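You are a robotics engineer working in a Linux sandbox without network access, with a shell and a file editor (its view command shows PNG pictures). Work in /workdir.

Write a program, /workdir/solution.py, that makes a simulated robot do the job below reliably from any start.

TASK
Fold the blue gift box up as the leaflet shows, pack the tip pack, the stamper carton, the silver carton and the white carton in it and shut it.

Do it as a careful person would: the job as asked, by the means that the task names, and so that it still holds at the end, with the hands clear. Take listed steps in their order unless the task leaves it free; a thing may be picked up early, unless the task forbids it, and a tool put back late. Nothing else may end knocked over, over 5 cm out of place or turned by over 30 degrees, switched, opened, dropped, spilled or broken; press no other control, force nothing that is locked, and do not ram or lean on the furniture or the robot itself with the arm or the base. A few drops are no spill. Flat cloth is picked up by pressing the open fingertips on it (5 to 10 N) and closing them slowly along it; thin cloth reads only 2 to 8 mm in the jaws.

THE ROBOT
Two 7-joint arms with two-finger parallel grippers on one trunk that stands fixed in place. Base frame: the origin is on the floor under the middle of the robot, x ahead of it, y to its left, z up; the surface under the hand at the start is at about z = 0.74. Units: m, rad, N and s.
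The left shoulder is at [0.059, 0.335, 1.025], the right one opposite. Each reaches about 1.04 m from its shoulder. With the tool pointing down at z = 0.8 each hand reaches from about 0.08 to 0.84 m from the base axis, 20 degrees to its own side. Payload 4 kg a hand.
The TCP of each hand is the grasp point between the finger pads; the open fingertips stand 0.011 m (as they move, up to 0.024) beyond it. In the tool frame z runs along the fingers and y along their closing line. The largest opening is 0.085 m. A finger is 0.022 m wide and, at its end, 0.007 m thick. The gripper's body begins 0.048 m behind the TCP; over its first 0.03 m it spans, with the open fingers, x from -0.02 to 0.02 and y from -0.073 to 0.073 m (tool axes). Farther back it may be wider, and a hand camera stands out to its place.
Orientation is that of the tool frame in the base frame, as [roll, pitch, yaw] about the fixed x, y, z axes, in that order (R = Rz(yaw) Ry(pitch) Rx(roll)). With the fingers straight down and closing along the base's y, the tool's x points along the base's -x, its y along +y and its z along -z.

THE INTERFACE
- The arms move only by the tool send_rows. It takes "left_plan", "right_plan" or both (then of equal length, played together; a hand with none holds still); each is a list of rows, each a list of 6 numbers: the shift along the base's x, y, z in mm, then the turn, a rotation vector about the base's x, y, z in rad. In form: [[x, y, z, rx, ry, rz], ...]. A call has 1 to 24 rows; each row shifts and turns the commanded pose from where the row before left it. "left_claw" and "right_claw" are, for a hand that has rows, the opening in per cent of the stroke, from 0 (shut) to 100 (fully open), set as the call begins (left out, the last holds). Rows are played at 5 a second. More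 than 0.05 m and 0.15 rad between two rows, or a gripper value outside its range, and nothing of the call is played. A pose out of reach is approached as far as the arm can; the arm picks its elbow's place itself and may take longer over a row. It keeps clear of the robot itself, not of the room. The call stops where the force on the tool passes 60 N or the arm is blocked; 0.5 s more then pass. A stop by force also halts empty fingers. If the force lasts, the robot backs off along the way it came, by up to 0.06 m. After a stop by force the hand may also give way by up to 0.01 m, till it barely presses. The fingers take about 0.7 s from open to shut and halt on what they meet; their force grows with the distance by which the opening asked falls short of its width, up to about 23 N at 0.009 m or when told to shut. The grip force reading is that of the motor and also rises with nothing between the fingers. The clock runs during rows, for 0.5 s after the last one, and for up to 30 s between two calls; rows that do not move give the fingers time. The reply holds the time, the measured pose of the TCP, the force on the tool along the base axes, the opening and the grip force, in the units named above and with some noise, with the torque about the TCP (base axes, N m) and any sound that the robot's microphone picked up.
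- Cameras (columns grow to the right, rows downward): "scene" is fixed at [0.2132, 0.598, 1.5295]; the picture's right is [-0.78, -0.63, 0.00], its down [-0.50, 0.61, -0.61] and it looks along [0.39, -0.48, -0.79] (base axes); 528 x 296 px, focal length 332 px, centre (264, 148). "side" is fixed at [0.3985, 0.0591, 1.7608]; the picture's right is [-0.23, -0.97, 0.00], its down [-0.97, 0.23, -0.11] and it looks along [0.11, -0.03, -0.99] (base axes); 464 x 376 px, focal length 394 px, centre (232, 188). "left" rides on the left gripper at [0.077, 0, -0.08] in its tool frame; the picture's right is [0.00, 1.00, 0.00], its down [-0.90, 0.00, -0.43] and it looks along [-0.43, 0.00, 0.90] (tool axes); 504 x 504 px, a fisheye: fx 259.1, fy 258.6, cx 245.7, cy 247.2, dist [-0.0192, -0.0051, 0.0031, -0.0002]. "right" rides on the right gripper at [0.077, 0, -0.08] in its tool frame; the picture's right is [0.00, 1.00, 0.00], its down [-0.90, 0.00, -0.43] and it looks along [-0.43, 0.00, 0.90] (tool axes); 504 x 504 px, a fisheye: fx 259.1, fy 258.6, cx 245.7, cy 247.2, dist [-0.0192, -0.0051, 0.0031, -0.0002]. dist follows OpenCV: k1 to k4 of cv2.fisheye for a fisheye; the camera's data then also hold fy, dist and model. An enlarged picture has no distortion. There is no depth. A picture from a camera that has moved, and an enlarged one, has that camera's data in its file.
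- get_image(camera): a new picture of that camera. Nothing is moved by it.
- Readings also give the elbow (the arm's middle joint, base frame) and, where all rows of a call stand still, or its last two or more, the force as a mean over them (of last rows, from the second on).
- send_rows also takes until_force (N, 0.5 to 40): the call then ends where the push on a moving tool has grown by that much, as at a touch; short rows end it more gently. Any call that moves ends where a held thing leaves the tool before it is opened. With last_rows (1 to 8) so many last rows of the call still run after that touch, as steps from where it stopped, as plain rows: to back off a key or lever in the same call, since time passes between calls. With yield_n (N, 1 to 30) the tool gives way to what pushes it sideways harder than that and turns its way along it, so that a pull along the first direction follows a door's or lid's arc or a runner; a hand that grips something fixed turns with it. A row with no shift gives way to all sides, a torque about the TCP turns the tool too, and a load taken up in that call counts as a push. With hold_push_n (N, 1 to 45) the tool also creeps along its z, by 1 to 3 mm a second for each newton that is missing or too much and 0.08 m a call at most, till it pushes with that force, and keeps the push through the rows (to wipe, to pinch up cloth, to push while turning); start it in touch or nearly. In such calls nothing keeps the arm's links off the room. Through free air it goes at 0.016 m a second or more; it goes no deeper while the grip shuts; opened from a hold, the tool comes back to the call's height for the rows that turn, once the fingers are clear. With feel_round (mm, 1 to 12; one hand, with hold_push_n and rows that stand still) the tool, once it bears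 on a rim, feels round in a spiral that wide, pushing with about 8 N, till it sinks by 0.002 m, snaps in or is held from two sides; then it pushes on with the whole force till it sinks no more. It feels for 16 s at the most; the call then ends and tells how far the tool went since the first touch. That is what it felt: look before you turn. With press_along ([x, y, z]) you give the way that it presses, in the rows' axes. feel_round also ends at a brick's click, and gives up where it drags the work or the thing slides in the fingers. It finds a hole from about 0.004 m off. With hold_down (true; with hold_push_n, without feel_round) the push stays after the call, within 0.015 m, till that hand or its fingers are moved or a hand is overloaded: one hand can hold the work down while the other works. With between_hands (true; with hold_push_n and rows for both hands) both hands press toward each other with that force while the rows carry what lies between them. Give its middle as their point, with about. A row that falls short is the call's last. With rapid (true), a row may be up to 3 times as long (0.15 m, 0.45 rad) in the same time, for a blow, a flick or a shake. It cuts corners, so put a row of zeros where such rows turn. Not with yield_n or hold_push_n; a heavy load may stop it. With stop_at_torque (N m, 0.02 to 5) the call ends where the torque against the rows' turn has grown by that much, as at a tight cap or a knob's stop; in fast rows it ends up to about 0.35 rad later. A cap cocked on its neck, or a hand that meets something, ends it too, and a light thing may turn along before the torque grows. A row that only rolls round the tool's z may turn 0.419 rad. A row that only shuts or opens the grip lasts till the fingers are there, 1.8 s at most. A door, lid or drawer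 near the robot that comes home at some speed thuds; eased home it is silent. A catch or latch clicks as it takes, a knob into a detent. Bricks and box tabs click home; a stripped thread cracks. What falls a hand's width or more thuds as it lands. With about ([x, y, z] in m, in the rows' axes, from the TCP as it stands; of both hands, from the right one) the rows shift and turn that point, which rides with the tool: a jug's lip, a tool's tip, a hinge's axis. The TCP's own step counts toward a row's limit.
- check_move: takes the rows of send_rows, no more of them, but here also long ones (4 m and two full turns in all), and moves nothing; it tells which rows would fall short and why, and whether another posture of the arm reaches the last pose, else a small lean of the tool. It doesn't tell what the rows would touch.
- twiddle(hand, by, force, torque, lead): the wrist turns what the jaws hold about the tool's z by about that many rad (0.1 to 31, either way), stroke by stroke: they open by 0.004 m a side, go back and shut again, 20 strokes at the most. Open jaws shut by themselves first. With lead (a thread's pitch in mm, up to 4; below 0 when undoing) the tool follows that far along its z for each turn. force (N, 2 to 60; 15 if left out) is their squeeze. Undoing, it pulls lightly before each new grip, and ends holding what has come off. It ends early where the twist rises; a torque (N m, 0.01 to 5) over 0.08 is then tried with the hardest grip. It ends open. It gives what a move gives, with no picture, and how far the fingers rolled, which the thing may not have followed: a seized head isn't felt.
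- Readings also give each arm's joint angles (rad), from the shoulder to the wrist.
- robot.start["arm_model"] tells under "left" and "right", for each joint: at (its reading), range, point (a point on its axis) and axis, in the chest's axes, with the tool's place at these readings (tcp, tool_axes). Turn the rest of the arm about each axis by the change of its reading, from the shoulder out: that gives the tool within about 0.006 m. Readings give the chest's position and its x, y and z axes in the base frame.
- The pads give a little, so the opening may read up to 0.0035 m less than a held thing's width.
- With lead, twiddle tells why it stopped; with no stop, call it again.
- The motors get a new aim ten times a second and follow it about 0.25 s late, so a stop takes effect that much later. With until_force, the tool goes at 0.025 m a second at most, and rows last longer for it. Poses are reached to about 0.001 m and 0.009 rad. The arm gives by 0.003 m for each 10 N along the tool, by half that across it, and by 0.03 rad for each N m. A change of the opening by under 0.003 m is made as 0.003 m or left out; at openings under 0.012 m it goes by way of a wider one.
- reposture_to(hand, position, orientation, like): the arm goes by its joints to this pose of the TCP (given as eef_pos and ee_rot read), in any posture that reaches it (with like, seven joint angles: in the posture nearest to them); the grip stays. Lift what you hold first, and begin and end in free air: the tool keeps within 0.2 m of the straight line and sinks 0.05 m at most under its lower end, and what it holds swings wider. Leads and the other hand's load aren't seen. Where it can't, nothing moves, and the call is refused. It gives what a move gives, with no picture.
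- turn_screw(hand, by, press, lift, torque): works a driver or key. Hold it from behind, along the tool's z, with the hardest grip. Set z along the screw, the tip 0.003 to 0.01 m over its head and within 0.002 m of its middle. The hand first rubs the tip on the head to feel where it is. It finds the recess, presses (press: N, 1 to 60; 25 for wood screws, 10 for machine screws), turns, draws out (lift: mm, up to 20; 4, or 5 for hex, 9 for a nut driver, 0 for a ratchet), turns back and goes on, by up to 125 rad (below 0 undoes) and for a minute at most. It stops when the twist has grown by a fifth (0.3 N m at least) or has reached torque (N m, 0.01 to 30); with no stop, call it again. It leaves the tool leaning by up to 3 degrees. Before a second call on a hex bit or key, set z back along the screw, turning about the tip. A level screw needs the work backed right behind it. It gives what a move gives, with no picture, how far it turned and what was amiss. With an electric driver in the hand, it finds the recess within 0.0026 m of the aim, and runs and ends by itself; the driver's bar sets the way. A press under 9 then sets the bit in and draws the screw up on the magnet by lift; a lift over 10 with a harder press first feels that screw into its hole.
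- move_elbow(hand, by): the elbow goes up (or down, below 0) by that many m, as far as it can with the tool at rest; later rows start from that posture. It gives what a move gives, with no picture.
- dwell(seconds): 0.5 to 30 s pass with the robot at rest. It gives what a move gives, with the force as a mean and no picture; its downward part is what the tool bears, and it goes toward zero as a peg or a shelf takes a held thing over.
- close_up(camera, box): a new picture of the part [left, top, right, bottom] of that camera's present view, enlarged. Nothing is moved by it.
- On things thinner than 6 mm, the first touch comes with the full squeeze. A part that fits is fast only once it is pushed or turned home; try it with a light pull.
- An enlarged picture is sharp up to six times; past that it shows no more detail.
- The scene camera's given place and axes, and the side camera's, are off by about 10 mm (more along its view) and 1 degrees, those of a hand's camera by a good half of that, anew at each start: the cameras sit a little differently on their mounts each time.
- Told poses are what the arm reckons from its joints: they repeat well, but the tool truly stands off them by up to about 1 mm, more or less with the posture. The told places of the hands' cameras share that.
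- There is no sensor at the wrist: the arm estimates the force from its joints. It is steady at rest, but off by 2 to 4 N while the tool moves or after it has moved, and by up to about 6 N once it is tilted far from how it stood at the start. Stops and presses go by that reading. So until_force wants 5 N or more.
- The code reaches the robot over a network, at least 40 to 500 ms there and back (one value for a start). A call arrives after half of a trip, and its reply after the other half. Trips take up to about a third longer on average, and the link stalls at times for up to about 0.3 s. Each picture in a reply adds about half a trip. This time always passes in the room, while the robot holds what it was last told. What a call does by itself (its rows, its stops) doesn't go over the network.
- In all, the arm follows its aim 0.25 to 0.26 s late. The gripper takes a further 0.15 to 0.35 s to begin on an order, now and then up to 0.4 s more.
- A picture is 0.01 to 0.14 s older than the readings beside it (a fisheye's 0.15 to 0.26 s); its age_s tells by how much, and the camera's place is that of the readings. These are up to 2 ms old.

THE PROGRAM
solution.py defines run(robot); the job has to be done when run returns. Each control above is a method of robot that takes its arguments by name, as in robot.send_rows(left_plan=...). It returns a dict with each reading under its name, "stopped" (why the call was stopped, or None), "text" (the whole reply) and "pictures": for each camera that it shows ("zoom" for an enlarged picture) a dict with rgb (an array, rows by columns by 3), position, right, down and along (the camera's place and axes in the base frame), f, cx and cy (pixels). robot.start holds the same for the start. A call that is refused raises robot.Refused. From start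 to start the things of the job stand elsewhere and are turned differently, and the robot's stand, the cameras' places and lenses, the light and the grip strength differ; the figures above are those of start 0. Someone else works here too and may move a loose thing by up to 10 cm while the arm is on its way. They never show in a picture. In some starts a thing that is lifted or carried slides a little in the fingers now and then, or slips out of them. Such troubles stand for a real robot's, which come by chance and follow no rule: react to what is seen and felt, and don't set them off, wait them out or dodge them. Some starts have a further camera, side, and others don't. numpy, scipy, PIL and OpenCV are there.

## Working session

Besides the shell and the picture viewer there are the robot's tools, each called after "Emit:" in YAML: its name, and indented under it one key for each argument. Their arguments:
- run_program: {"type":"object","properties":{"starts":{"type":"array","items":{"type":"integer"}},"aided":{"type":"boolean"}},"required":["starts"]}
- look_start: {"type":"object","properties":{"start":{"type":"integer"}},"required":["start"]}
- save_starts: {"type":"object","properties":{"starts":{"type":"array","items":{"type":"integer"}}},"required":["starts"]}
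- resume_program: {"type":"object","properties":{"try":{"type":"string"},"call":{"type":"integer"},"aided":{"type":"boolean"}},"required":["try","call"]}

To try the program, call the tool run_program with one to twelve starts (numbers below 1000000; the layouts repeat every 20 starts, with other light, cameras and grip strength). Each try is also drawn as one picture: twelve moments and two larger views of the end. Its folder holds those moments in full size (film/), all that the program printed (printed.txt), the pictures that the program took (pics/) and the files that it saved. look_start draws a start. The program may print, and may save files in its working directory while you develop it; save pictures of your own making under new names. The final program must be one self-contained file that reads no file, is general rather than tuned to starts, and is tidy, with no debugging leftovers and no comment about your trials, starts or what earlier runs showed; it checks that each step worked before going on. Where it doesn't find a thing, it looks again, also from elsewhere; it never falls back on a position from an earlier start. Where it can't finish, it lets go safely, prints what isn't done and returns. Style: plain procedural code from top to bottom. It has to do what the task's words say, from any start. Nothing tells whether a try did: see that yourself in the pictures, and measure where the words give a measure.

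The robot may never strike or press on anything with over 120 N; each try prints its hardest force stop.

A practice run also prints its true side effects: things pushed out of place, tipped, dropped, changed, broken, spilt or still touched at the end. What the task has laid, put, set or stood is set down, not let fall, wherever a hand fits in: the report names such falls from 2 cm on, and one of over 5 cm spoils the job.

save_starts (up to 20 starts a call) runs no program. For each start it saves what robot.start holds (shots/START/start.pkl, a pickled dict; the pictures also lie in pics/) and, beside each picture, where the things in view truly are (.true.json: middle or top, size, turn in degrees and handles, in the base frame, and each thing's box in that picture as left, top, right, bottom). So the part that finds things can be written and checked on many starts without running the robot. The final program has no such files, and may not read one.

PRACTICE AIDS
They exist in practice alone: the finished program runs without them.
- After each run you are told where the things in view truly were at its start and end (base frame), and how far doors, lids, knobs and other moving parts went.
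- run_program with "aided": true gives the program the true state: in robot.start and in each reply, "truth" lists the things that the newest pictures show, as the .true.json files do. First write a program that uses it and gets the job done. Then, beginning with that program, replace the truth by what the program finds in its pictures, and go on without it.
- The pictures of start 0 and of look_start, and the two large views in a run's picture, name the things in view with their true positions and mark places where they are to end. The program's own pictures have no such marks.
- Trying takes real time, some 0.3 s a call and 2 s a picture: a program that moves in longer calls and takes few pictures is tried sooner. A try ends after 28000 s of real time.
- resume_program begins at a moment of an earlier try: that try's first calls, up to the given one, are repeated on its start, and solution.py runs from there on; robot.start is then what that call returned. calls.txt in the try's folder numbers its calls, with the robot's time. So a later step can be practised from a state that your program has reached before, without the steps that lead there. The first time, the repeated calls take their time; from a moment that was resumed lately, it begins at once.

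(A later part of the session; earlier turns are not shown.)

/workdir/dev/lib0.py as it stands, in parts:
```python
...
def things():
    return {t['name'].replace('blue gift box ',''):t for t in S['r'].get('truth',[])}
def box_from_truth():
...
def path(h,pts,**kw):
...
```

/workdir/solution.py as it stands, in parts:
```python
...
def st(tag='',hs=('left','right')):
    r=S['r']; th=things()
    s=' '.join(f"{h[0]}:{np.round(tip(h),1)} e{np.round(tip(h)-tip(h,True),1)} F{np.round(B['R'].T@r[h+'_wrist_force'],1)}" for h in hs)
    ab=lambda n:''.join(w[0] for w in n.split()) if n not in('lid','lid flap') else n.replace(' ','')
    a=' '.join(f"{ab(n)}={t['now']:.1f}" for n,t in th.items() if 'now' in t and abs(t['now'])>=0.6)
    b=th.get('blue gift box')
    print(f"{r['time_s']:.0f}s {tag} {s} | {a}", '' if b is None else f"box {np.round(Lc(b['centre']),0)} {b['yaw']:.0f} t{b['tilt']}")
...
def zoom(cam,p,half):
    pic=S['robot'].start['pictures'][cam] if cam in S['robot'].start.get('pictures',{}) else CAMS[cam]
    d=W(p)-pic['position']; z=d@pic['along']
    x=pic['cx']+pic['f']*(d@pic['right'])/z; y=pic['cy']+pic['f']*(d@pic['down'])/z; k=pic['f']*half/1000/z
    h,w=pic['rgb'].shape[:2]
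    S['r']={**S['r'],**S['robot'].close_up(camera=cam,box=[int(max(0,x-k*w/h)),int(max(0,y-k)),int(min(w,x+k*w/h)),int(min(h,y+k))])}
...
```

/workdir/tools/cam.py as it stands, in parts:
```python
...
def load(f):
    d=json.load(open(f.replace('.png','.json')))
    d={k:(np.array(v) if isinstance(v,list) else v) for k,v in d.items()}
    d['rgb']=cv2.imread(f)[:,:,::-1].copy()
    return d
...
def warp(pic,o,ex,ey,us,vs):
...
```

View /workdir/runs/014_start3/film.png

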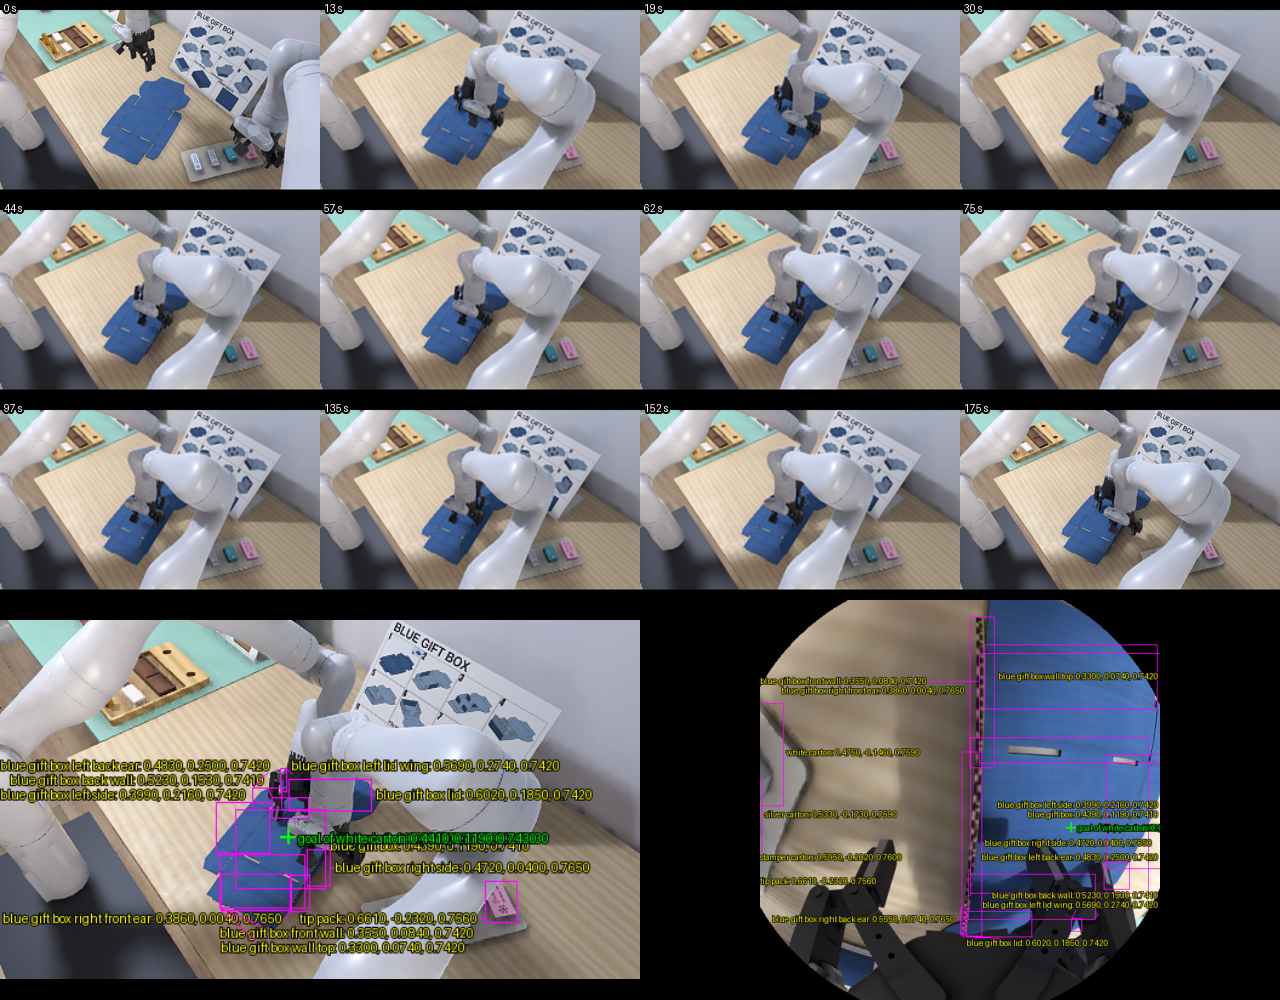

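View /workdir/view/scenes.png

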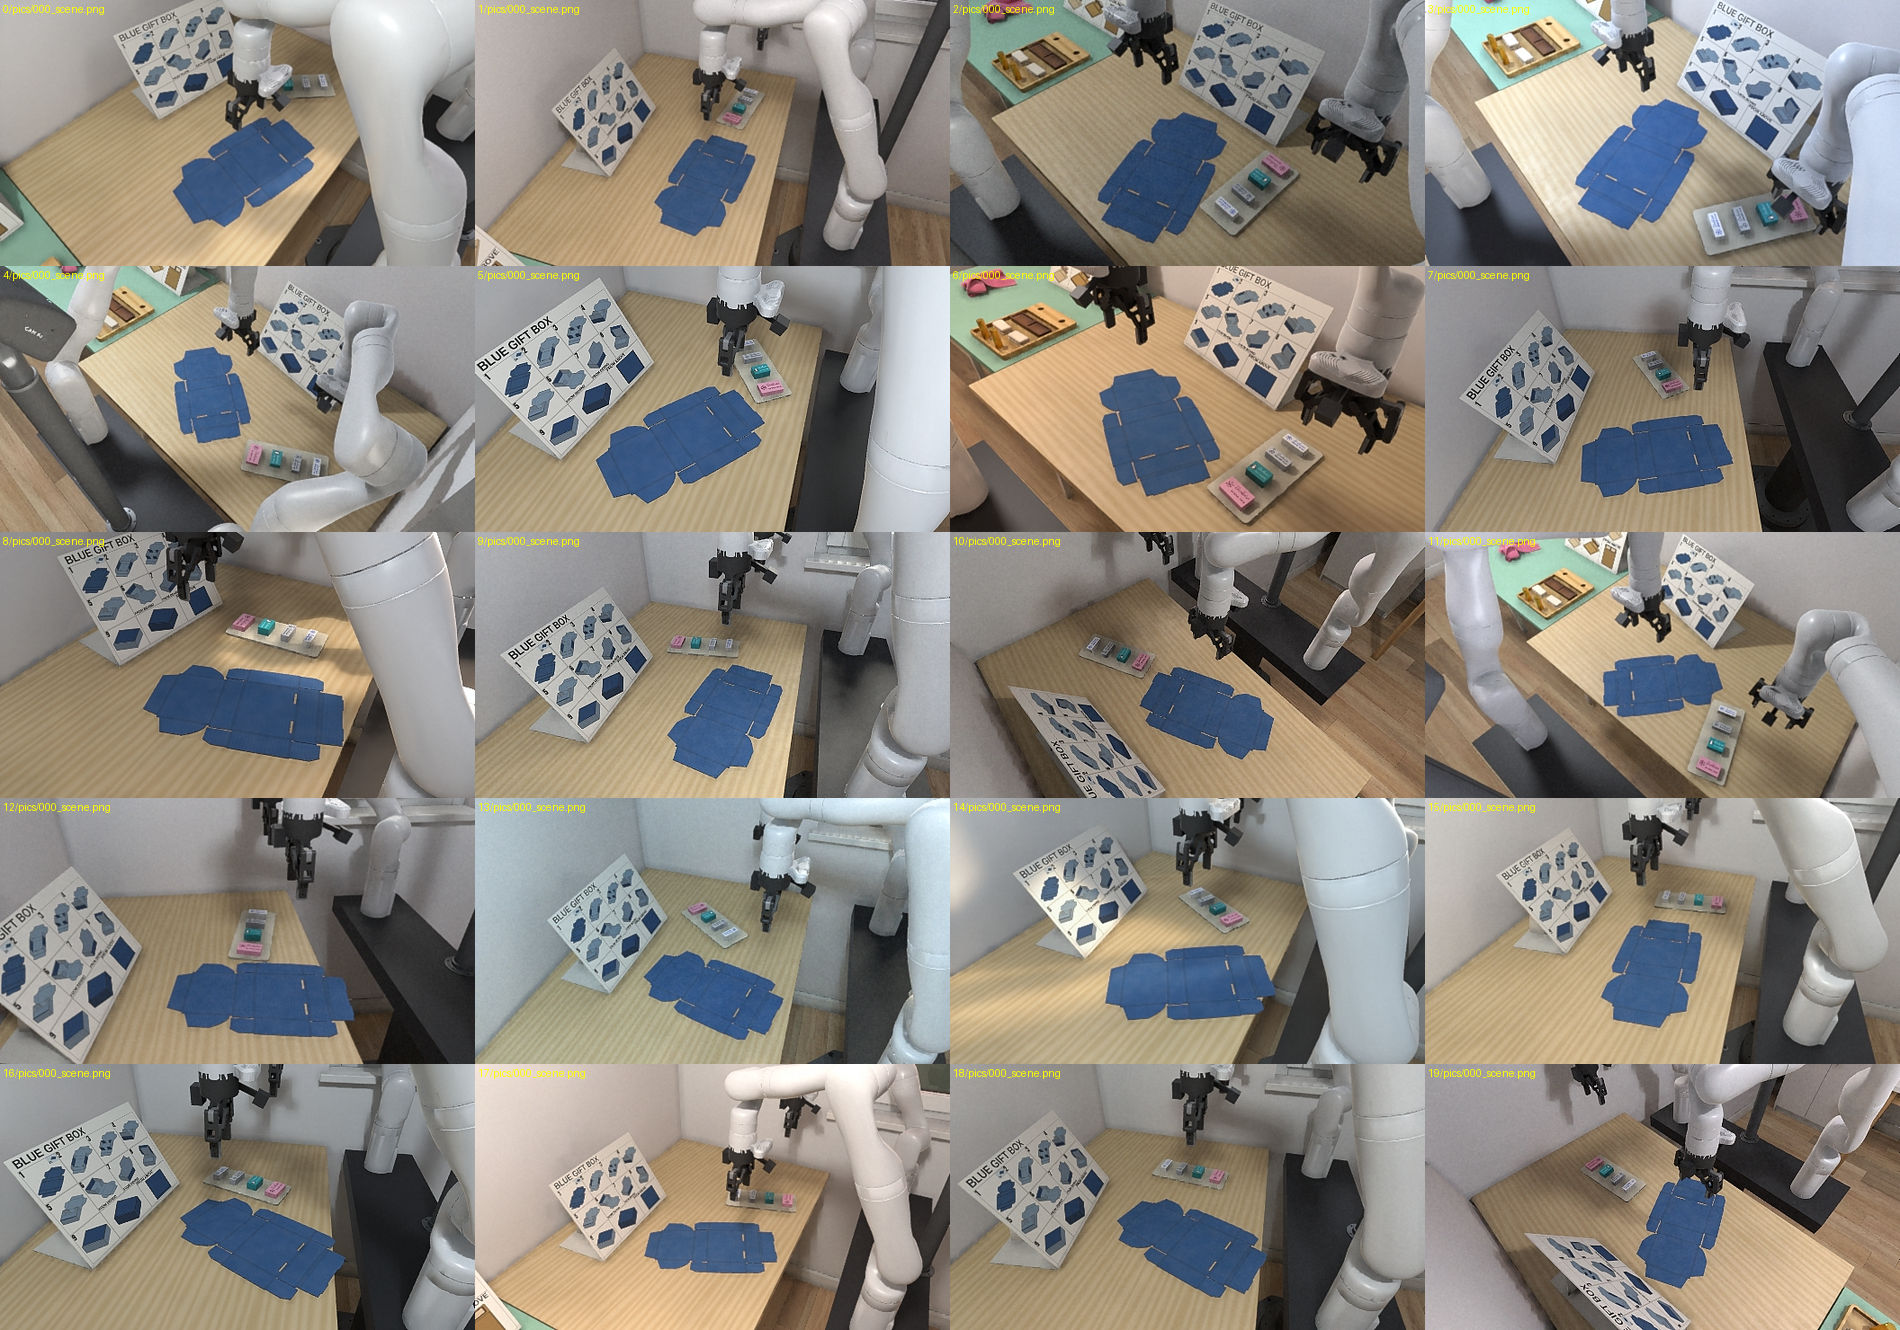

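```bash
cd /workdir
cat > tools/layouts.py <<'E'
import json,glob,numpy as np,cv2,sys
sys.path.insert(0,'tools'); from cam import *
ims=[]
for s in range(20):
    f=f'shots/{s}/pics/000_scene.png'; pic=load(f)
    im,ok=warp(pic,[1.0,0.75,0.74],[0,-1,0],[-1,0,0],np.arange(0,1.3,0.0035),np.arange(0,0.95,0.0035))
    im[~ok]=0; im=im.copy()
    px=lambda x,y:(int((0.75-y)/0.0035),int((1.0-x)/0.0035))
    for x in np.arange(0.1,1.01,0.1): cv2.line(im,px(x,0.75),px(x,0.72),(255,255,0),1)
    for y in np.arange(-0.5,0.71,0.1): cv2.line(im,px(0.05,y),px(0.08,y),(255,255,0),1)
    cv2.line(im,px(0.05,0),px(0.12,0),(255,0,0),2); cv2.line(im,px(0.5,0.75),px(0.5,0.69),(255,0,0),2)
    th={}
    for g in glob.glob(f'shots/{s}/pics/*.true.json'):
        for t in json.load(open(g))['things']: th[t['name']]=t
    out=[s]
    for n,t in th.items():
        if n in('blue gift box','cream parts board') or 'leaflet' in n:
            a=np.radians(t['yaw']); c=np.array(t['centre'][:2]); e=np.array([np.cos(a),np.sin(a)]); q=np.array([-e[1],e[0]])
            P=[c+i*e*t['size'][0]/2+j*q*t['size'][1]/2 for i,j in((1,1),(1,-1),(-1,-1),(-1,1))]
            cv2.polylines(im,[np.array([px(*p) for p in P])],True,(255,0,0),1)
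            out+= [n[:8],t['centre'][:2],t['yaw']]
    cv2.polylines(im,[np.array([px(0.45+a,0.18+b) for a,b in((.13,-.17),(.13,.277),(-.13,.277),(-.13,-.17))])],True,(0,255,0),1)
    cv2.putText(im,str(s),(20,20),0,0.6,(255,255,255),2)
    print(out, 'side' if glob.glob(f'shots/{s}/pics/*side.png') else '')
    ims.append(im)
M=np.vstack([np.hstack(ims[i*5:i*5+5]) for i in range(4)])
cv2.imwrite('view/a.png',M[:,:,::-1])
E
python3 tools/layouts.py
```

```text
[0, 'blue gif', [0.487, 0.173], -14.0] side
[1, 'blue gif', [0.504, 0.174], -7.0] side
[2, 'blue gif', [0.393, 0.083], -71.0, 'cream pa', [0.546, -0.116], 88.0] side
[3, 'blue gif', [0.437, 0.119], -67.0, 'cream pa', [0.566, -0.188], 65.0] side
[4, 'blue gif', [0.44, 0.143], -33.0, 'cream pa', [0.438, -0.218], -149.0] side
[5, 'blue gif', [0.457, 0.0], -39.0] side
[6, 'blue gif', [0.469, 0.144], -29.0, 'cream pa', [0.554, -0.127], -97.0] side
[7, 'blue gif', [0.569, 0.174], -76.0] side
[8, 'blue gif', [0.369, 0.127], -73.0, 'cream pa', [0.475, -0.157], 93.0] side
[9, 'blue gif', [0.423, 0.1], -7.0] side
[10, 'blue gif', [0.562, 0.174], 28.0] side
[11, 'blue gif', [0.465, 0.176], -132.0, 'cream pa', [0.452, -0.15], -73.0] side
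[12, 'blue gif', [0.468, 0.068], -98.0, 'cream pa', [0.502, -0.219], 166.0] side
[13, 'blue gif', [0.541, 0.17], -101.0, 'cream pa', [0.687, -0.159], 56.0] side
[14, 'blue gif', [0.389, 0.149], -55.0, 'cream pa', [0.533, -0.158], -115.0] side
[15, 'blue gif', [0.486, 0.174], 7.0, 'cream pa', [0.467, -0.148], -82.0] side
[16, 'blue gif', [0.39, 0.163], -117.0, 'cream pa', [0.507, -0.119], -109.0] side
[17, 'blue gif', [0.548, 0.192], -64.0, 'cream pa', [0.537, -0.119], -73.0] side
[18, 'blue gif', [0.402, 0.173], -109.0, 'cream pa', [0.525, -0.18], -95.0] side
[19, 'blue gif', [0.472, 0.079], -64.0, 'cream pa', [0.563, -0.263], 8.0] side
```

View /workdir/view/a.png

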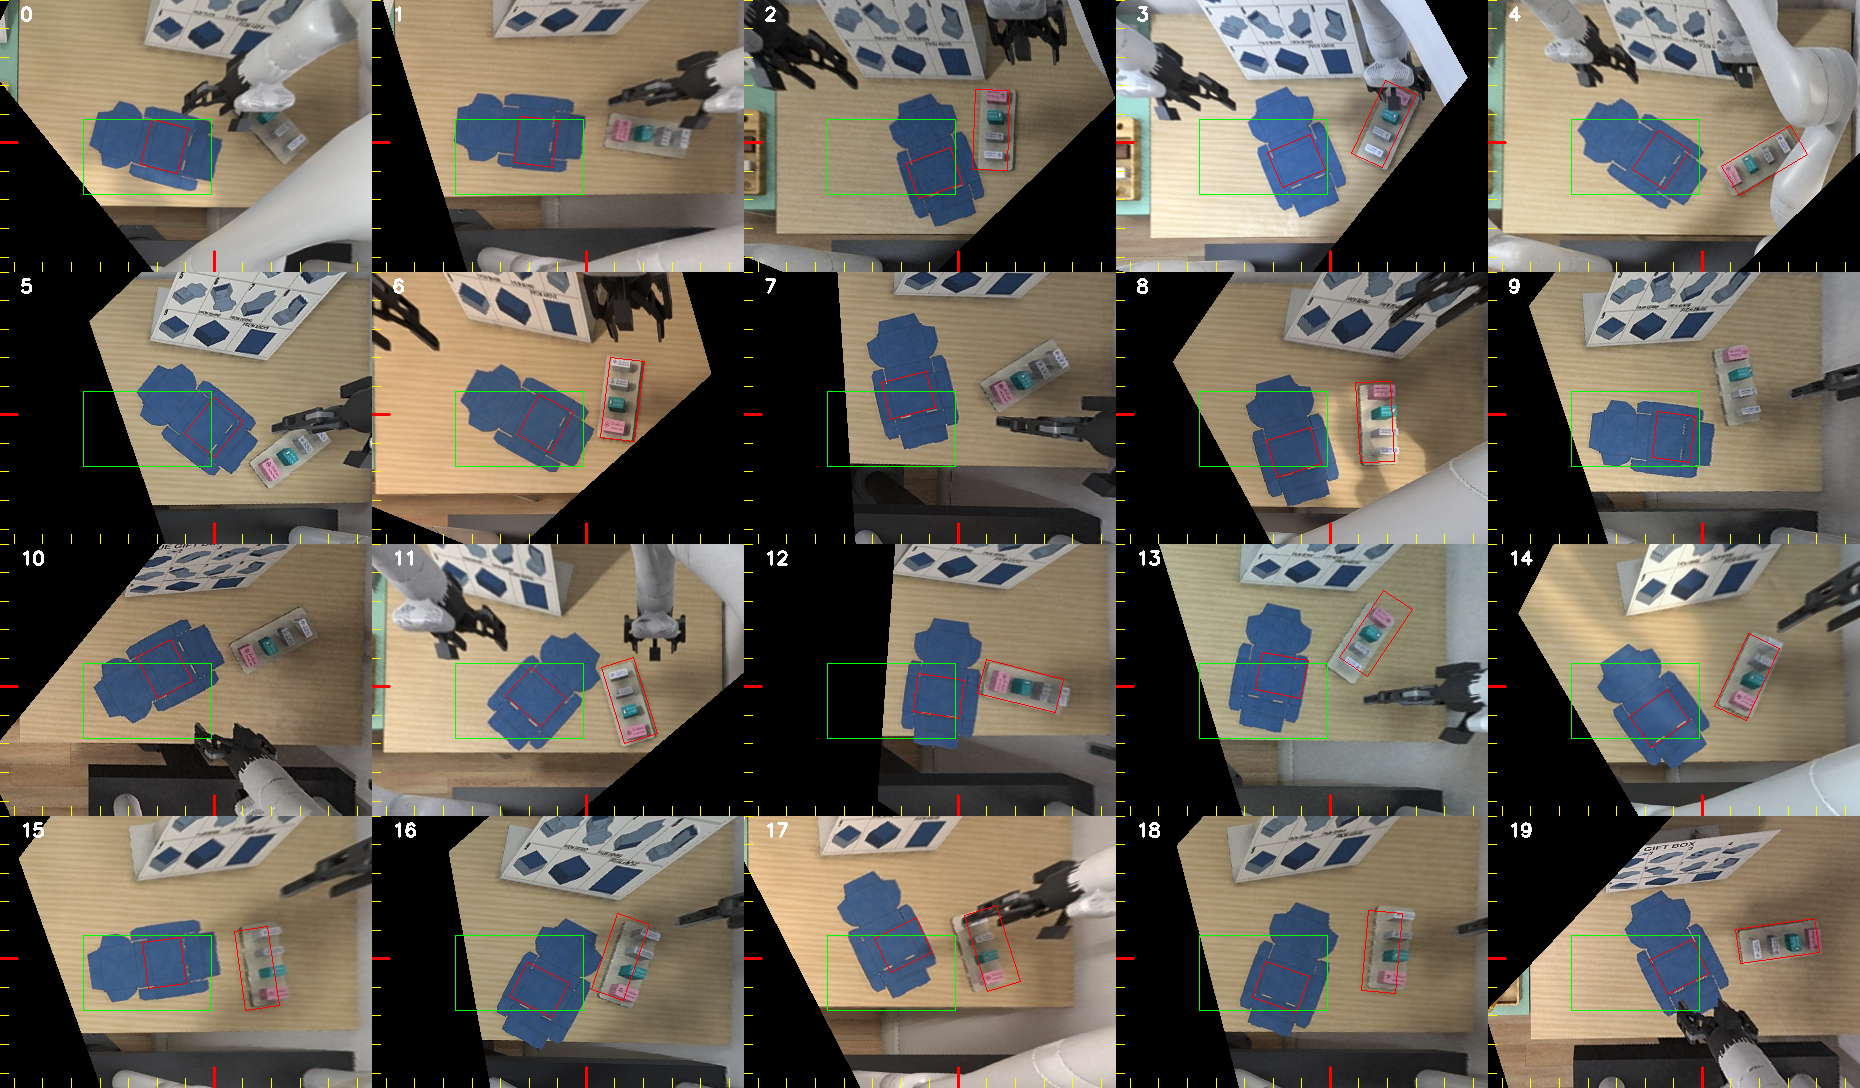

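```bash
cd /workdir && cat > dev/motion.py <<'E'
import numpy as np
import cv2
from scipy.spatial.transform import Rotation

HANDS = ("left", "right")
DOWN = np.diag([-1.0, 1.0, -1.0])
now = {}


class Trouble(Exception):
    pass


def rot_z(deg):
    c, s = np.cos(np.radians(deg)), np.sin(np.radians(deg))
    return np.array([[c, -s, 0.0], [s, c, 0.0], [0.0, 0.0, 1.0]])


def unit(deg):
    return np.array([np.cos(np.radians(deg)), np.sin(np.radians(deg))])


def lean_turn(lean):
    return Rotation.from_rotvec(np.radians([-lean[1], lean[0], 0.0])).as_matrix()


def axes_of(pose):
    return lean_turn(pose[4:6]) @ rot_z(pose[3] - 180.0) @ DOWN


def tip_length(gap):
    return np.sqrt(56.8 ** 2 - (gap / 2 - 5.44) ** 2) - 32.5


def to_base(frame, points):
    return np.asarray(points, float) @ rot_z(frame[3]).T + frame[:3]


def to_frame(frame, points):
    return (np.asarray(points, float) - frame[:3]) @ rot_z(frame[3])


def pose_in(frame, tip, spin, lean=(0, 0), gap=0.0, finger=None):
    """finger: a direction (u, v); tip then means the inner edge of the fingertip on that side."""
    turn = rot_z(frame[3])[:2, :2]
    pose = np.concatenate([to_base(frame, tip), [spin + frame[3]], turn @ np.array(lean, float)])
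    axes = axes_of(pose)
    across = 0.0 if finger is None else np.sign(axes[:2, 1] @ turn @ finger) * gap / 2
    pose[:3] -= axes @ [0.0, across, tip_length(gap)]
    return pose


def measured(hand):
    axes = Rotation.from_euler("xyz", now["reply"][hand + "_ee_rot"]).as_matrix()
    side = -axes[:2, 2]
    lean = side * np.degrees(np.arctan2(np.linalg.norm(side), -axes[2, 2])) / (np.linalg.norm(side) + 1e-12)
    ahead = lean_turn(lean).T @ axes[:, 0]
    before = now[hand][3] if hand in now else 180.0
    spin = before + (np.degrees(np.arctan2(ahead[1], ahead[0])) - before + 180) % 360 - 180
    return np.concatenate([1000 * np.array(now["reply"][hand + "_eef_pos"]), [spin], lean])


def spread(poses, pace, turn_pace):
    """Row numbers at which the poses are reached."""
    steps = np.diff(poses, axis=0)
    turns = np.hypot(steps[:, 3], np.linalg.norm(steps[:, 4:], axis=1))
    need = np.maximum(np.linalg.norm(steps[:, :3], axis=1) / pace, turns / turn_pace)
    return np.concatenate([[0.0], np.cumsum(need + 1e-6)])


def move(plans, gaps=None, pace=45.0, turn_pace=8.0, rest=0, **options):
    routes = {}
    for hand, poses in plans.items():
        poses = np.vstack([now[hand], poses])
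        routes[hand] = poses, spread(poses, pace, turn_pace)
    count = max(int(np.ceil(marks[-1] - 1e-3)) for _, marks in routes.values())
    count = max(count, 1)
    for hand, (poses, marks) in routes.items():
        at = np.linspace(0, marks[-1], count + 1 + rest) if False else np.append(np.linspace(0, marks[-1], count + 1), [marks[-1]] * rest)
        routes[hand] = np.array([np.interp(at, marks, column) for column in poses.T]).T
    for first in range(0, count + rest, 24):
        call = dict(options)
        for hand, route in routes.items():
            part = route[first:first + 25]
            call[hand + "_plan"] = [
                (b[:3] - a[:3]).tolist() + Rotation.from_matrix(axes_of(b) @ axes_of(a).T).as_rotvec().tolist()
                for a, b in zip(part, part[1:])]
            if gaps and hand in gaps:
                call[hand + "_claw"] = float(np.clip(gaps[hand] / 0.85, 0, 100))
        now["reply"] = now["robot"].send_rows(**call)
        for hand, route in routes.items():
            part = route[first:first + 25]
            now[hand] = part[-1].copy()
            if now["reply"]["stopped"]:
                now[hand] = part[np.argmin(np.linalg.norm(part[:, :3] - measured(hand)[:3], axis=1))].copy()
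                if "until_force" in options:
                    now[hand][2] = measured(hand)[2]
                    now[hand][:2] = part[0, :2]
                else:
                    now[hand] = measured(hand)
        if now["reply"]["stopped"]:
            return now["reply"]["stopped"]
    return None


def go(hand, poses, gap=None, **options):
    stopped = move({hand: poses}, None if gap is None else {hand: gap}, **options)
    if stopped and "until_force" not in options:
        raise Trouble(f"the {hand} hand was stopped: {stopped}")
    return stopped


def shifted(hand, by):
    return now[hand] + np.concatenate([by, np.zeros(3)])


def touch_down(hand, depth):
    if not go(hand, [shifted(hand, [0, 0, -depth])], pace=3.0, until_force=6):
        raise Trouble(f"the {hand} hand felt nothing under it")


def settle(hand):
    now[hand] = measured(hand)


def force(hand):
    return np.array(now["reply"][hand + "_wrist_force"])


def gap_of(hand):
    return 1000 * now["reply"][hand + "_finger_gap"]


def wait(seconds):
    now["reply"] = now["robot"].dwell(seconds=seconds)
E
cat > dev/dbg.py <<'E'


np.set_printoptions(precision=1, suppress=True, linewidth=200)
AB = {'left side': 'LS', 'right side': 'RS', 'left front ear': 'lfe', 'right front ear': 'rfe', 'left back ear': 'lbe', 'right back ear': 'rbe',
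      'front wall': 'FW', 'wall top': 'WT', 'inner wall': 'IW', 'back wall': 'BW', 'lid': 'LID', 'lid flap': 'FLAP', 'left lid wing': 'lw', 'right lid wing': 'rw'}


def things():
    return {t['name'].replace('blue gift box ', ''): t for t in now['reply'].get('truth', [])}


def true_box():
    b = things()['blue gift box']
    return np.array([b['centre'][0] * 1000, b['centre'][1] * 1000, 740.0, b['yaw']])


def dbg_init(robot, spins=None):
    now['robot'] = robot
    now['reply'] = robot.start
    for h in HANDS:
        if spins: now[h] = np.array([0, 0, 0, spins[h], 0, 0.0])
        now[h] = measured(h)


def st(tag, box, *hands):
    r = now['reply']; th = things(); s = ''
    for h in hands:
        m = measured(h); tip = to_frame(box, m[:3] + axes_of(m) @ [0, 0, tip_length(gap_of(h))])
        s += f" {h[0]}:{tip} e{(m[:3] - now[h][:3]) @ rot_z(box[3])} F{force(h) @ rot_z(box[3])} g{gap_of(h):.1f}"
    a = ' '.join(f"{AB[n]}={th[n]['now']:.0f}" for n in AB if n in th and abs(th[n]['now']) >= 1)
    b = th.get('blue gift box')
    bs = '' if b is None else f"box{to_frame(box, np.array(b['centre']) * 1000).round()} {b['yaw'] - box[3]:.0f} t{b['tilt']}"
    snd = [l for l in r['text'].split('\n') if 'sound' in l.lower() or 'click' in l.lower() or 'thud' in l.lower()]
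    print(f"{r['time_s']:.0f}s {tag}{s} | {a} {bs}", *snd)


CAM = {}


def zoom(cam, box, p, half):
    if cam not in CAM:
        CAM[cam] = now['robot'].get_image(camera=cam)['pictures'][cam]
    pic = CAM[cam]
    d = to_base(box, p) / 1000 - pic['position']; z = d @ pic['along']
    x = pic['cx'] + pic['f'] * (d @ pic['right']) / z; y = pic['cy'] + pic['f'] * (d @ pic['down']) / z; k = pic['f'] * half / 1000 / z
    h, w = pic['rgb'].shape[:2]
    r = now['robot'].close_up(camera=cam, box=[int(max(0, x - k * w / h)), int(max(0, y - k)), int(min(w, x + k * w / h)), int(min(h, y + k))])
    now['reply'] = {**now['reply'], 'truth': r.get('truth', [])}


def look(cam):
    r = now['robot'].get_image(camera=cam)
    now['reply'] = {**now['reply'], 'truth': r.get('truth', [])}
    return r['pictures'][cam]
E
cat > dev/steps.py <<'E'


def hold_down(hand, box, at, spin, lean, gap):
    go(hand, [pose_in(box, [at[0], at[1], 90], spin, lean, gap)], gap)
    go(hand, [pose_in(box, [at[0], at[1], 16], spin, lean, gap)])
    touch_down(hand, 25)
    go(hand, [now[hand]], rest=7, hold_push_n=35, hold_down=True, press_along=[0, 0, -1])


def let_up(hand, height=90):
    settle(hand)
    go(hand, [shifted(hand, [0, 0, height])])
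    settle(hand)


def lift_edge(hand, box, hinge, out, length, spin, lean=(0, 0), gap=85.0):
    """Catch a flat panel's edge with the inside of one finger and tip it up."""
    hinge, out = np.array(hinge, float), np.array(out, float)
    lean = np.array(lean) + 3.0 * out

    def at(reach, height):
        return pose_in(box, [*(hinge + reach * out), height], spin, lean, gap, out)
    go(hand, [at(length + 6, 90)], gap)
    go(hand, [at(length + 6, 9)])
    touch_down(hand, 18)
    floor = now[hand][2] - at(0, 0)[2] - 1.0
    go(hand, [at(length + 6, floor), at(length - 11, floor)], pace=3.0)
    st('edge', box, hand)
    go(hand, [at((length - 11) * np.cos(a), floor + (length - 5.5) * np.sin(a)) for a in np.radians(np.arange(5, 56, 5))], pace=4.0)
    st('up', box, hand)
    return at


def raise_side(box, sign):
    hold_down("right", box, (-15 * sign, -35), 270, (0, -30), 60)
    at = lift_edge("left", box, (81.5 * sign, 10), (sign, 0), 48, 450)
    arc = [at(36 * np.cos(a) + 1.5 * np.sin(a), 1.5 + 36 * np.sin(a)) for a in np.radians(np.arange(60, 126, 5))]
    go("left", arc, pace=8.0)
    wait(5)
    st('over', box, 'left', 'right')
    go("left", arc[::-2] + [at(25, 40), at(25, 90)], pace=15.0)
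    st('rest', box)


def fold_ear(hand, box, su, sv, spin, top=150):
    def peg(angle, height=20.0, clear=0.0):
        along, normal = np.array([-np.sin(np.radians(angle)), np.cos(np.radians(angle))]), unit(angle)
        a, b = np.array([87.0, 63.2]) + 32 * along + (15 + clear) * normal
        return pose_in(box, [su * a, sv * (b - 4), height], spin, (0, 15 * sv))
    go(hand, [peg(0, 80, 25)], 0)
    go(hand, [peg(0, 20, 25)])
    for a0, a1 in ((0, 45), (45, 90), (90, 120), (120, top)):
        go(hand, [peg(a) for a in np.arange(a0, a1 + 1, 15)], pace=12.0)
        st(f'ear{a1}', box, hand)
    wait(4)
    go(hand, [peg(a) for a in np.arange(top, 74, -15)] + [peg(75, 80)], pace=20.0)
    st('rest', box)
E
cat > dev/e4.py <<'E'


def run(robot):
    dbg_init(robot)
    box = true_box()
    move({'left': [pose_in(box, [-60, 120, 200], 450)], 'right': [pose_in(box, [0, -120, 200], 270, (0, -30))]})
    zoom('side', box, [0, 0, 0], 130)
    raise_side(box, -1)
    go('left', [pose_in(box, [0, 80, 120], 450)])
    let_up('right', 40)
    raise_side(box, 1)
    go('left', [pose_in(box, [60, 100, 100], 450)])
    zoom('scene', box, [0, 40, 20], 130)
    for su in (1, -1):
        fold_ear('left', box, su, 1, 450)
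    zoom('scene', box, [0, 40, 20], 130)
    let_up('right')
    go('right', [pose_in(box, [0, -150, 120], 270, (0, -15))])
    hold_down('left', box, (0, 25), 450, (0, 20), 30)
    zoom('scene', box, [0, -40, 20], 130)
    for su in (1, -1):
        fold_ear('right', box, su, -1, 270)
    zoom('scene', box, [0, -40, 20], 130)
    print(now['left'], now['right'])
E
cat dev/motion.py dev/dbg.py dev/steps.py dev/e4.py > solution.py
```

```text
(no output)
```

Emit:
run_program:
  starts: [1]
  aided: true

```text
start 1: the program crashed; ended at 40 s after 18 calls; force stops 0; side effects: none; picture: runs/015_start1/film.png
truly, at the start (base frame, m): blue gift box middle [0.504, 0.174, 0.741], turned -7.0 degrees; tip pack middle [0.504, -0.108, 0.756], turned 167.0 degrees; blue gift box inside top [0.504, 0.176, 0.743], turned -7.0 degrees; stamper carton middle [0.491, -0.18, 0.76], turned 170.0 degrees; silver carton middle [0.48, -0.247, 0.759], turned 168.0 degrees; white carton middle [0.469, -0.31, 0.759], turned 169.0 degrees; blue gift box back wall middle [0.514, 0.264, 0.741], turned to -0.0 degrees (shut 90.0, open 0.0); blue gift box left side middle [0.399, 0.186, 0.741], turned to -0.0 degrees (shut 90.0, open 0.0); blue gift box left back ear middle [0.409, 0.276, 0.741], turned to 0.0 degrees (shut 90.0, open 0.0); blue gift box right side middle [0.609, 0.162, 0.741], turned to -0.0 degrees (shut 90.0, open 0.0); blue gift box right back ear middle [0.619, 0.251, 0.741], turned to 0.0 degrees (shut 90.0, open 0.0); blue gift box front wall middle [0.493, 0.084, 0.741], turned to -0.0 degrees (shut 90.0, open 0.0); blue gift box lid middle [0.524, 0.349, 0.741], turned to -0.0 degrees (shut 90.0, open 0.0); blue gift box wall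 top middle [0.49, 0.057, 0.741], turned to -0.0 degrees (shut 90.0, open 0.0); blue gift box left front ear middle [0.388, 0.094, 0.741], turned to -0.0 degrees (shut 90.0, open 0.0); blue gift box left lid wing middle [0.43, 0.363, 0.741], turned to 0.0 degrees (shut 90.0, open 0.0)
truly, at the end (base frame, m): blue gift box middle [0.506, 0.175, 0.741], turned -7.0 degrees; tip pack middle [0.504, -0.108, 0.756], turned 167.0 degrees; blue gift box inside top [0.506, 0.177, 0.743], turned -7.0 degrees; stamper carton middle [0.491, -0.18, 0.76], turned 170.0 degrees; silver carton middle [0.48, -0.247, 0.759], turned 168.0 degrees; white carton middle [0.469, -0.31, 0.759], turned 169.0 degrees; blue gift box front wall middle [0.495, 0.085, 0.742], turned to 0.1 degrees (shut 90.0, open 0.0); blue gift box wall top middle [0.492, 0.058, 0.742], turned to -0.0 degrees (shut 90.0, open 0.0); blue gift box inner wall middle [0.488, 0.031, 0.742], turned to -0.0 degrees (shut 90.0, open 0.0); blue gift box right side middle [0.611, 0.162, 0.742], turned to 0.0 degrees (shut 90.0, open 0.0); blue gift box right front ear middle [0.6, 0.07, 0.742], turned to 0.0 degrees (shut 90.0, open 0.0); blue gift box left side middle [0.417, 0.186, 0.764], turned to 68.7 degrees (shut 90.0, open 0.0); blue gift box left front ear middle [0.405, 0.094, 0.764], turned to 0.0 degrees (shut 90.0, open 0.0); blue gift box back wall middle [0.517, 0.265, 0.742], turned to 0.0 degrees (shut 90.0, open 0.0); blue gift box left back ear middle [0.428, 0.276, 0.764], turned to 0.0 degrees (shut 90.0, open 0.0); blue gift box right back ear middle [0.622, 0.252, 0.742], turned to 0.1 degrees (shut 90.0, open 0.0)
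truly, parts that move: blue gift box back wall turns from 90 (shut) to 0 (open) degrees: -0 at the start, -0 to -0 on the way, 0 at the end; blue gift box left side turns from 90 (shut) to 0 (open) degrees: -0 at the start, -0 to 119.3 on the way, 68.7 at the end; blue gift box left back ear turns from 90 (shut) to 0 (open) degrees: 0 at the start, 0 to 0 on the way, 0 at the end; blue gift box right side turns from 90 (shut) to 0 (open) degrees: -0 at the start, -0 to -0 on the way, 0 at the end; blue gift box right back ear turns from 90 (shut) to 0 (open) degrees: 0 at the start, 0 to 0.1 on the way, 0.1 at the end; blue gift box front wall turns from 90 (shut) to 0 (open) degrees: -0 at the start, -0 to 0.1 on the way, 0.1 at the end; blue gift box lid turns from 90 (shut) to 0 (open) degrees: -0 at the start, -0 to -0 on the way, -0 at the end; blue gift box wall top turns from 90 (shut) to 0 (open) degrees: -0 at the start, -0 to -0 on the way, -0 at the end
24s edge l:[-85.1   8.9   2.1] e[-8.8 -1.   0.2] F[-13.    0.7   6.2] g85.8 |  box[1. 1. 1.] 0 t0
27s up l:[-67.6  10.1  37.6] e[-7.   0.1  0.9] F[-9.1  4.2  6.4] g85.8 | LS=49 box[2. 1. 1.] 0 t0
35s over l:[-19.8   8.9  34.3] e[-0.  -1.1  1.1] F[-0.5 -0.3  3.2] g85.1 r:[ 16.5 -32.9   8.1] e[ 1.5  2.2 -1.2] F[-3.1 -6.2 34.8] g62.6 | LS=119 box[2. 1. 1.] 0 t0
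37s rest | LS=69 box[2. 1. 1.] 0 t0
Traceback (most recent call last):
  File "solution.py", line 256, in run
    let_up('right', 40)
    ~~~~~~^^^^^^^^^^^^^
  File "solution.py", line 201, in let_up
    go(hand, [shifted(hand, [0, 0, height])])
    ~~^^^^^^^^^^^^^^^^^^^^^^^^^^^^^^^^^^^^^^^
  File "solution.py", line 109, in go
    raise Trouble(f"the {hand} hand was stopped: {stopped}")
<run_path>.Trouble: the right hand was stopped: stopped in row 1 (right hand): the held thing left the tool; the commanded pose is now the measured one
```

```bash
cd /workdir; d=$(ls -d runs/* | tail -1); cat $d/printed.txt; ls $d/pics
```

```text
24s edge l:[-85.1   8.9   2.1] e[-8.8 -1.   0.2] F[-13.    0.7   6.2] g85.8 |  box[1. 1. 1.] 0 t0
27s up l:[-67.6  10.1  37.6] e[-7.   0.1  0.9] F[-9.1  4.2  6.4] g85.8 | LS=49 box[2. 1. 1.] 0 t0
35s over l:[-19.8   8.9  34.3] e[-0.  -1.1  1.1] F[-0.5 -0.3  3.2] g85.1 r:[ 16.5 -32.9   8.1] e[ 1.5  2.2 -1.2] F[-3.1 -6.2 34.8] g62.6 | LS=119 box[2. 1. 1.] 0 t0
37s rest | LS=69 box[2. 1. 1.] 0 t0
Traceback (most recent call last):
  File "solution.py", line 256, in run
    let_up('right', 40)
    ~~~~~~^^^^^^^^^^^^^
  File "solution.py", line 201, in let_up
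    go(hand, [shifted(hand, [0, 0, height])])
    ~~^^^^^^^^^^^^^^^^^^^^^^^^^^^^^^^^^^^^^^^
  File "solution.py", line 109, in go
    raise Trouble(f"the {hand} hand was stopped: {stopped}")
<run_path>.Trouble: the right hand was stopped: stopped in row 1 (right hand): the held thing left the tool; the commanded pose is now the measured one
000_left.json
000_left.png
000_right.json
000_right.png
000_scene.json
000_scene.png
000_side.json
000_side.png
004_side.json
004_side.png
005_zoom.json
005_zoom.png
```

```bash
cd /workdir && python3 - <<'E'
s=open('dev/motion.py').read()
a=s.index('def move(');b=s.index('def go(')
s=s[:a]+'''def move(plans, gaps=None, pace=45.0, turn_pace=8.0, rest=0, carrying=False, **options):
    routes = {hand: np.vstack([now[hand], poses]) for hand, poses in plans.items()}
    marks = {hand: spread(route, pace, turn_pace) for hand, route in routes.items()}
    count = max(1, *(int(np.ceil(mark[-1] - 1e-3)) for mark in marks.values()))
    for hand, mark in marks.items():
        at = np.append(np.linspace(0, mark[-1], count + 1), [mark[-1]] * rest)
        routes[hand] = np.array([np.interp(at, mark, column) for column in routes[hand].T]).T
    for first in range(0, count + rest, 24):
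        call = dict(options)
        for hand, route in routes.items():
            part = route[first:first + 25]
            call[hand + "_plan"] = [
                (b[:3] - a[:3]).tolist() + Rotation.from_matrix(axes_of(b) @ axes_of(a).T).as_rotvec().tolist()
                for a, b in zip(part, part[1:])]
            if gaps and hand in gaps:
                call[hand + "_claw"] = float(np.clip(gaps[hand] / 0.85, 0, 100))
        now["reply"] = now["robot"].send_rows(**call)
        stopped = now["reply"]["stopped"]
        if stopped:
            row = first + int(re.search(r"row (\\d+)|$", stopped).group(1) or 1)
            for hand, route in routes.items():
                now[hand] = route[row].copy()
                now[hand] = measured(hand)
            if "left the tool" in stopped and not carrying:
                return move({hand: route[row:] for hand, route in routes.items()}, gaps, pace, turn_pace, **options)
            return stopped
        for hand, route in routes.items():
            now[hand] = route[first:first + 25][-1].copy()
    return None


'''+s[b:]
s=s.replace('import numpy as np','import re\n\nimport numpy as np')
s=s.replace('''    if not go(hand, [shifted(hand, [0, 0, -depth])], pace=3.0, until_force=6):
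        raise Trouble(f"the {hand} hand felt nothing under it")
''','''    if not go(hand, [shifted(hand, [0, 0, -depth])], pace=3.0, until_force=6):
        raise Trouble(f"the {hand} hand felt nothing under it")
    print(now['reply']['stopped'], force(hand))
''')
open('dev/motion.py','w').write(s)
E
cat > mk.sh <<'E'
#!/bin/bash
cd /workdir; cat dev/motion.py dev/dbg.py dev/steps.py dev/$1.py > solution.py; python3 -m py_compile solution.py
E
cat > last.sh <<'E'
#!/bin/bash
cd /workdir; d=$(ls -d runs/* | tail -1); echo $d; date; tail -n ${1:-60} $d/printed.txt | cut -c1-260; ls $d/pics | grep png | tr '\n' ' '
E
chmod +x mk.sh last.sh; ./mk.sh e4
```

```text
(no output)
```

Emit:
run_program:
  starts: [1]
  aided: true

```text
start 1: the program ran to its end; ended at 152 s after 76 calls; force stops 0; side effects: gift box is still touched; picture: runs/016_start1/film.png
truly, at the start (base frame, m): blue gift box middle [0.504, 0.174, 0.741], turned -7.0 degrees; tip pack middle [0.504, -0.108, 0.756], turned 167.0 degrees; blue gift box inside top [0.504, 0.176, 0.743], turned -7.0 degrees; stamper carton middle [0.491, -0.18, 0.76], turned 170.0 degrees; silver carton middle [0.48, -0.247, 0.759], turned 168.0 degrees; white carton middle [0.469, -0.31, 0.759], turned 169.0 degrees; blue gift box back wall middle [0.514, 0.264, 0.741], turned to -0.0 degrees (shut 90.0, open 0.0); blue gift box left side middle [0.399, 0.186, 0.741], turned to -0.0 degrees (shut 90.0, open 0.0); blue gift box left back ear middle [0.409, 0.276, 0.741], turned to 0.0 degrees (shut 90.0, open 0.0); blue gift box right side middle [0.609, 0.162, 0.741], turned to -0.0 degrees (shut 90.0, open 0.0); blue gift box right back ear middle [0.619, 0.251, 0.741], turned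 to 0.0 degrees (shut 90.0, open 0.0); blue gift box front wall middle [0.493, 0.084, 0.741], turned to -0.0 degrees (shut 90.0, open 0.0); blue gift box lid middle [0.524, 0.349, 0.741], turned to -0.0 degrees (shut 90.0, open 0.0); blue gift box wall top middle [0.49, 0.057, 0.741], turned to -0.0 degrees (shut 90.0, open 0.0); blue gift box left front ear middle [0.388, 0.094, 0.741], turned to -0.0 degrees (shut 90.0, open 0.0); blue gift box left lid wing middle [0.43, 0.363, 0.741], turned to 0.0 degrees (shut 90.0, open 0.0)
truly, at the end (base frame, m): blue gift box middle [0.501, 0.178, 0.741], turned -5.0 degrees; tip pack middle [0.504, -0.108, 0.756], turned 167.0 degrees; blue gift box inside top [0.502, 0.179, 0.743], turned -5.0 degrees; stamper carton middle [0.491, -0.18, 0.76], turned 170.0 degrees; silver carton middle [0.48, -0.247, 0.759], turned 168.0 degrees; white carton middle [0.469, -0.31, 0.759], turned 169.0 degrees; blue gift box back wall middle [0.509, 0.268, 0.741], turned to 0.2 degrees (shut 90.0, open 0.0); blue gift box left back ear middle [0.44, 0.25, 0.774], turned to 82.4 degrees (shut 90.0, open 0.0); blue gift box right side middle [0.586, 0.17, 0.765], turned to 80.8 degrees (shut 90.0, open 0.0); blue gift box right back ear middle [0.594, 0.26, 0.765], turned to 1.5 degrees (shut 90.0, open 0.0); blue gift box left side middle [0.41, 0.186, 0.763], turned to 64.8 degrees (shut 90.0, open 0.0); blue gift box front wall middle [0.493, 0.087, 0.742], turned to 0.6 degrees (shut 90.0, open 0.0); blue gift box right front ear middle [0.579, 0.078, 0.765], turned to -1.0 degrees (shut 90.0, open 0.0); blue gift box lid middle [0.517, 0.353, 0.742], turned to -0.1 degrees (shut 90.0, open 0.0); blue gift box left front ear middle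 [0.402, 0.094, 0.764], turned to 1.2 degrees (shut 90.0, open 0.0); blue gift box wall top middle [0.491, 0.06, 0.742], turned to 1.2 degrees (shut 90.0, open 0.0)
truly, parts that move: blue gift box back wall turns from 90 (shut) to 0 (open) degrees: -0 at the start, -11.3 to 0.2 on the way, 0.2 at the end; blue gift box left side turns from 90 (shut) to 0 (open) degrees: -0 at the start, -0 to 118.6 on the way, 64.8 at the end; blue gift box left back ear turns from 90 (shut) to 0 (open) degrees: 0 at the start, 0 to 142.5 on the way, 82.4 at the end; blue gift box right side turns from 90 (shut) to 0 (open) degrees: -0 at the start, -0 to 137.7 on the way, 80.8 at the end; blue gift box right back ear turns from 90 (shut) to 0 (open) degrees: 0 at the start, -6.8 to 21 on the way, 1.5 at the end; blue gift box front wall turns from 90 (shut) to 0 (open) degrees: -0 at the start, -0 to 3 on the way, 0.6 at the end; blue gift box lid turns from 90 (shut) to 0 (open) degrees: -0 at the start, -0.1 to -0 on the way, -0.1 at the end; blue gift box wall top turns from 90 (shut) to 0 (open) degrees: -0 at the start, -0 to 1.9 on the way, 1.2 at the end
 F[19.2 23.9  9.1] g0.0 | LS=43 RS=124 lfe=2 rfe=-4 rbe=20 FW=3 WT=2 BW=-11 box[-4.  2.  5.] 2 t3
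83s ear150 l:[59.6 42.9 23.6] e[1.7 3.7 3.7] F[5.2 2.  6.4] g0.0 | LS=54 RS=138 lfe=1 rfe=-6 rbe=-6 WT=1 box[-4.  2.  1.] 2 t0
89s rest | LS=54 RS=81 lfe=1 rfe=-1 rbe=2 WT=1 box[-4.  3.  1.] 2 t0
95s ear45 l:[-75.8  93.   19.8] e[-0.5  0.5 -0.2] F[0.2 0.7 0.4] g0.0 | LS=89 RS=81 lfe=1 rfe=-1 lbe=49 WT=1 box[-4.  3.  1.] 2 t0
97s ear90 l:[-56.3  75.1  19.2] e[-1.   0.9 -0.8] F[ 2.   0.  -0.4] g0.0 | LS=78 RS=81 lfe=1 rfe=-1 lbe=92 WT=1 box[-4.  3.  1.] 2 t0
98s ear120 l:[-53.2  56.7  19.6] e[-1.1  0.5 -0.4] F[2.8 0.4 0.6] g0.0 | LS=72 RS=81 lfe=1 rfe=-1 lbe=120 WT=1 box[-4.  3.  1.] 2 t0
99s ear150 l:[-59.   39.7  19.5] e[-0.7  0.7 -0.5] F[2.4 1.8 0.3] g0.0 | LS=66 RS=81 lfe=1 rfe=-1 lbe=142 WT=1 box[-4.  3.  1.] 2 t0
106s rest | LS=65 RS=81 lfe=1 rfe=-1 lbe=82 WT=1 box[-3.  4.  1.] 2 t0
stopped in row 5 (left hand): the force on the tool changed by as much as was asked; the commanded pose now lies on the row's line, as far along as the tool got [ 1.8 -0.7  2.2]
123s ear45 r:[ -38.8 -146.2   55.4] e[-113.7  -53.7   35.4] F[-1.3 -1.5 -0.9] g0.0 | LS=65 RS=81 lfe=1 rfe=-1 lbe=82 rbe=2 WT=1 box[-3.  4.  1.] 2 t0
125s ear90 r:[ -59.1 -127.6   55.2] e[-114.   -53.3   35.2] F[-0.2 -0.8  0.1] g0.0 | LS=65 RS=81 lfe=1 rfe=-1 lbe=82 rbe=2 WT=1 box[-3.  4.  1.] 2 t0
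126s ear120 r:[ -61.9 -109.7   55.3] e[-113.6  -53.4   35.3] F[ 0.9 -1.4 -0.6] g0.0 | LS=65 RS=81 lfe=1 rfe=-1 lbe=82 rbe=2 WT=1 box[-3.  4.  1.] 2 t0
127s ear150 r:[-55.8 -92.9  55.4] e[-113.7  -53.8   35.4] F[-0.9 -0.7 -0.2] g0.0 | LS=65 RS=81 lfe=1 rfe=-1 lbe=82 rbe=2 WT=1 box[-3.  4.  1.] 2 t0
134s rest | LS=65 RS=81 lfe=1 rfe=-1 lbe=82 rbe=2 box[-3.  4.  1.] 2 t0
140s ear45 r:[-187.7 -146.2   55.3] e[-112.5  -53.7   35.3] F[-1.1  1.1  1.1] g0.0 | LS=65 RS=81 lfe=1 rfe=-1 lbe=82 rbe=2 WT=1 box[-3.  4.  1.] 2 t0
141s ear90 r:[-168.1 -128.1   54.9] e[-113.   -53.9   34.9] F[-0.8  0.   0.4] g0.0 | LS=65 RS=81 lfe=1 rfe=-1 lbe=82 rbe=2 WT=1 box[-3.  4.  1.] 2 t0
142s ear120 r:[-164.9 -109.7   55.5] e[-113.   -53.4   35.5] F[-0.8  0.2 -0.3] g0.0 | LS=65 RS=81 lfe=1 rfe=-1 lbe=82 rbe=2 WT=1 box[-3.  4.  1.] 2 t0
144s ear150 r:[-171.5  -93.1   55.5] e[-113.4  -54.1   35.5] F[-0.5  0.2 -0.1] g0.0 | LS=65 RS=81 lfe=1 rfe=-1 lbe=82 rbe=2 WT=1 box[-3.  4.  1.] 2 t0
151s rest | LS=65 RS=81 lfe=1 rfe=-1 lbe=82 rbe=2 WT=1 box[-3.  4.  1.] 2 t0
[508.2 207.5 769.1 442.9   3.2  19.8] [433.7  93.8 843.2 263.   -1.8 -14.9]
```

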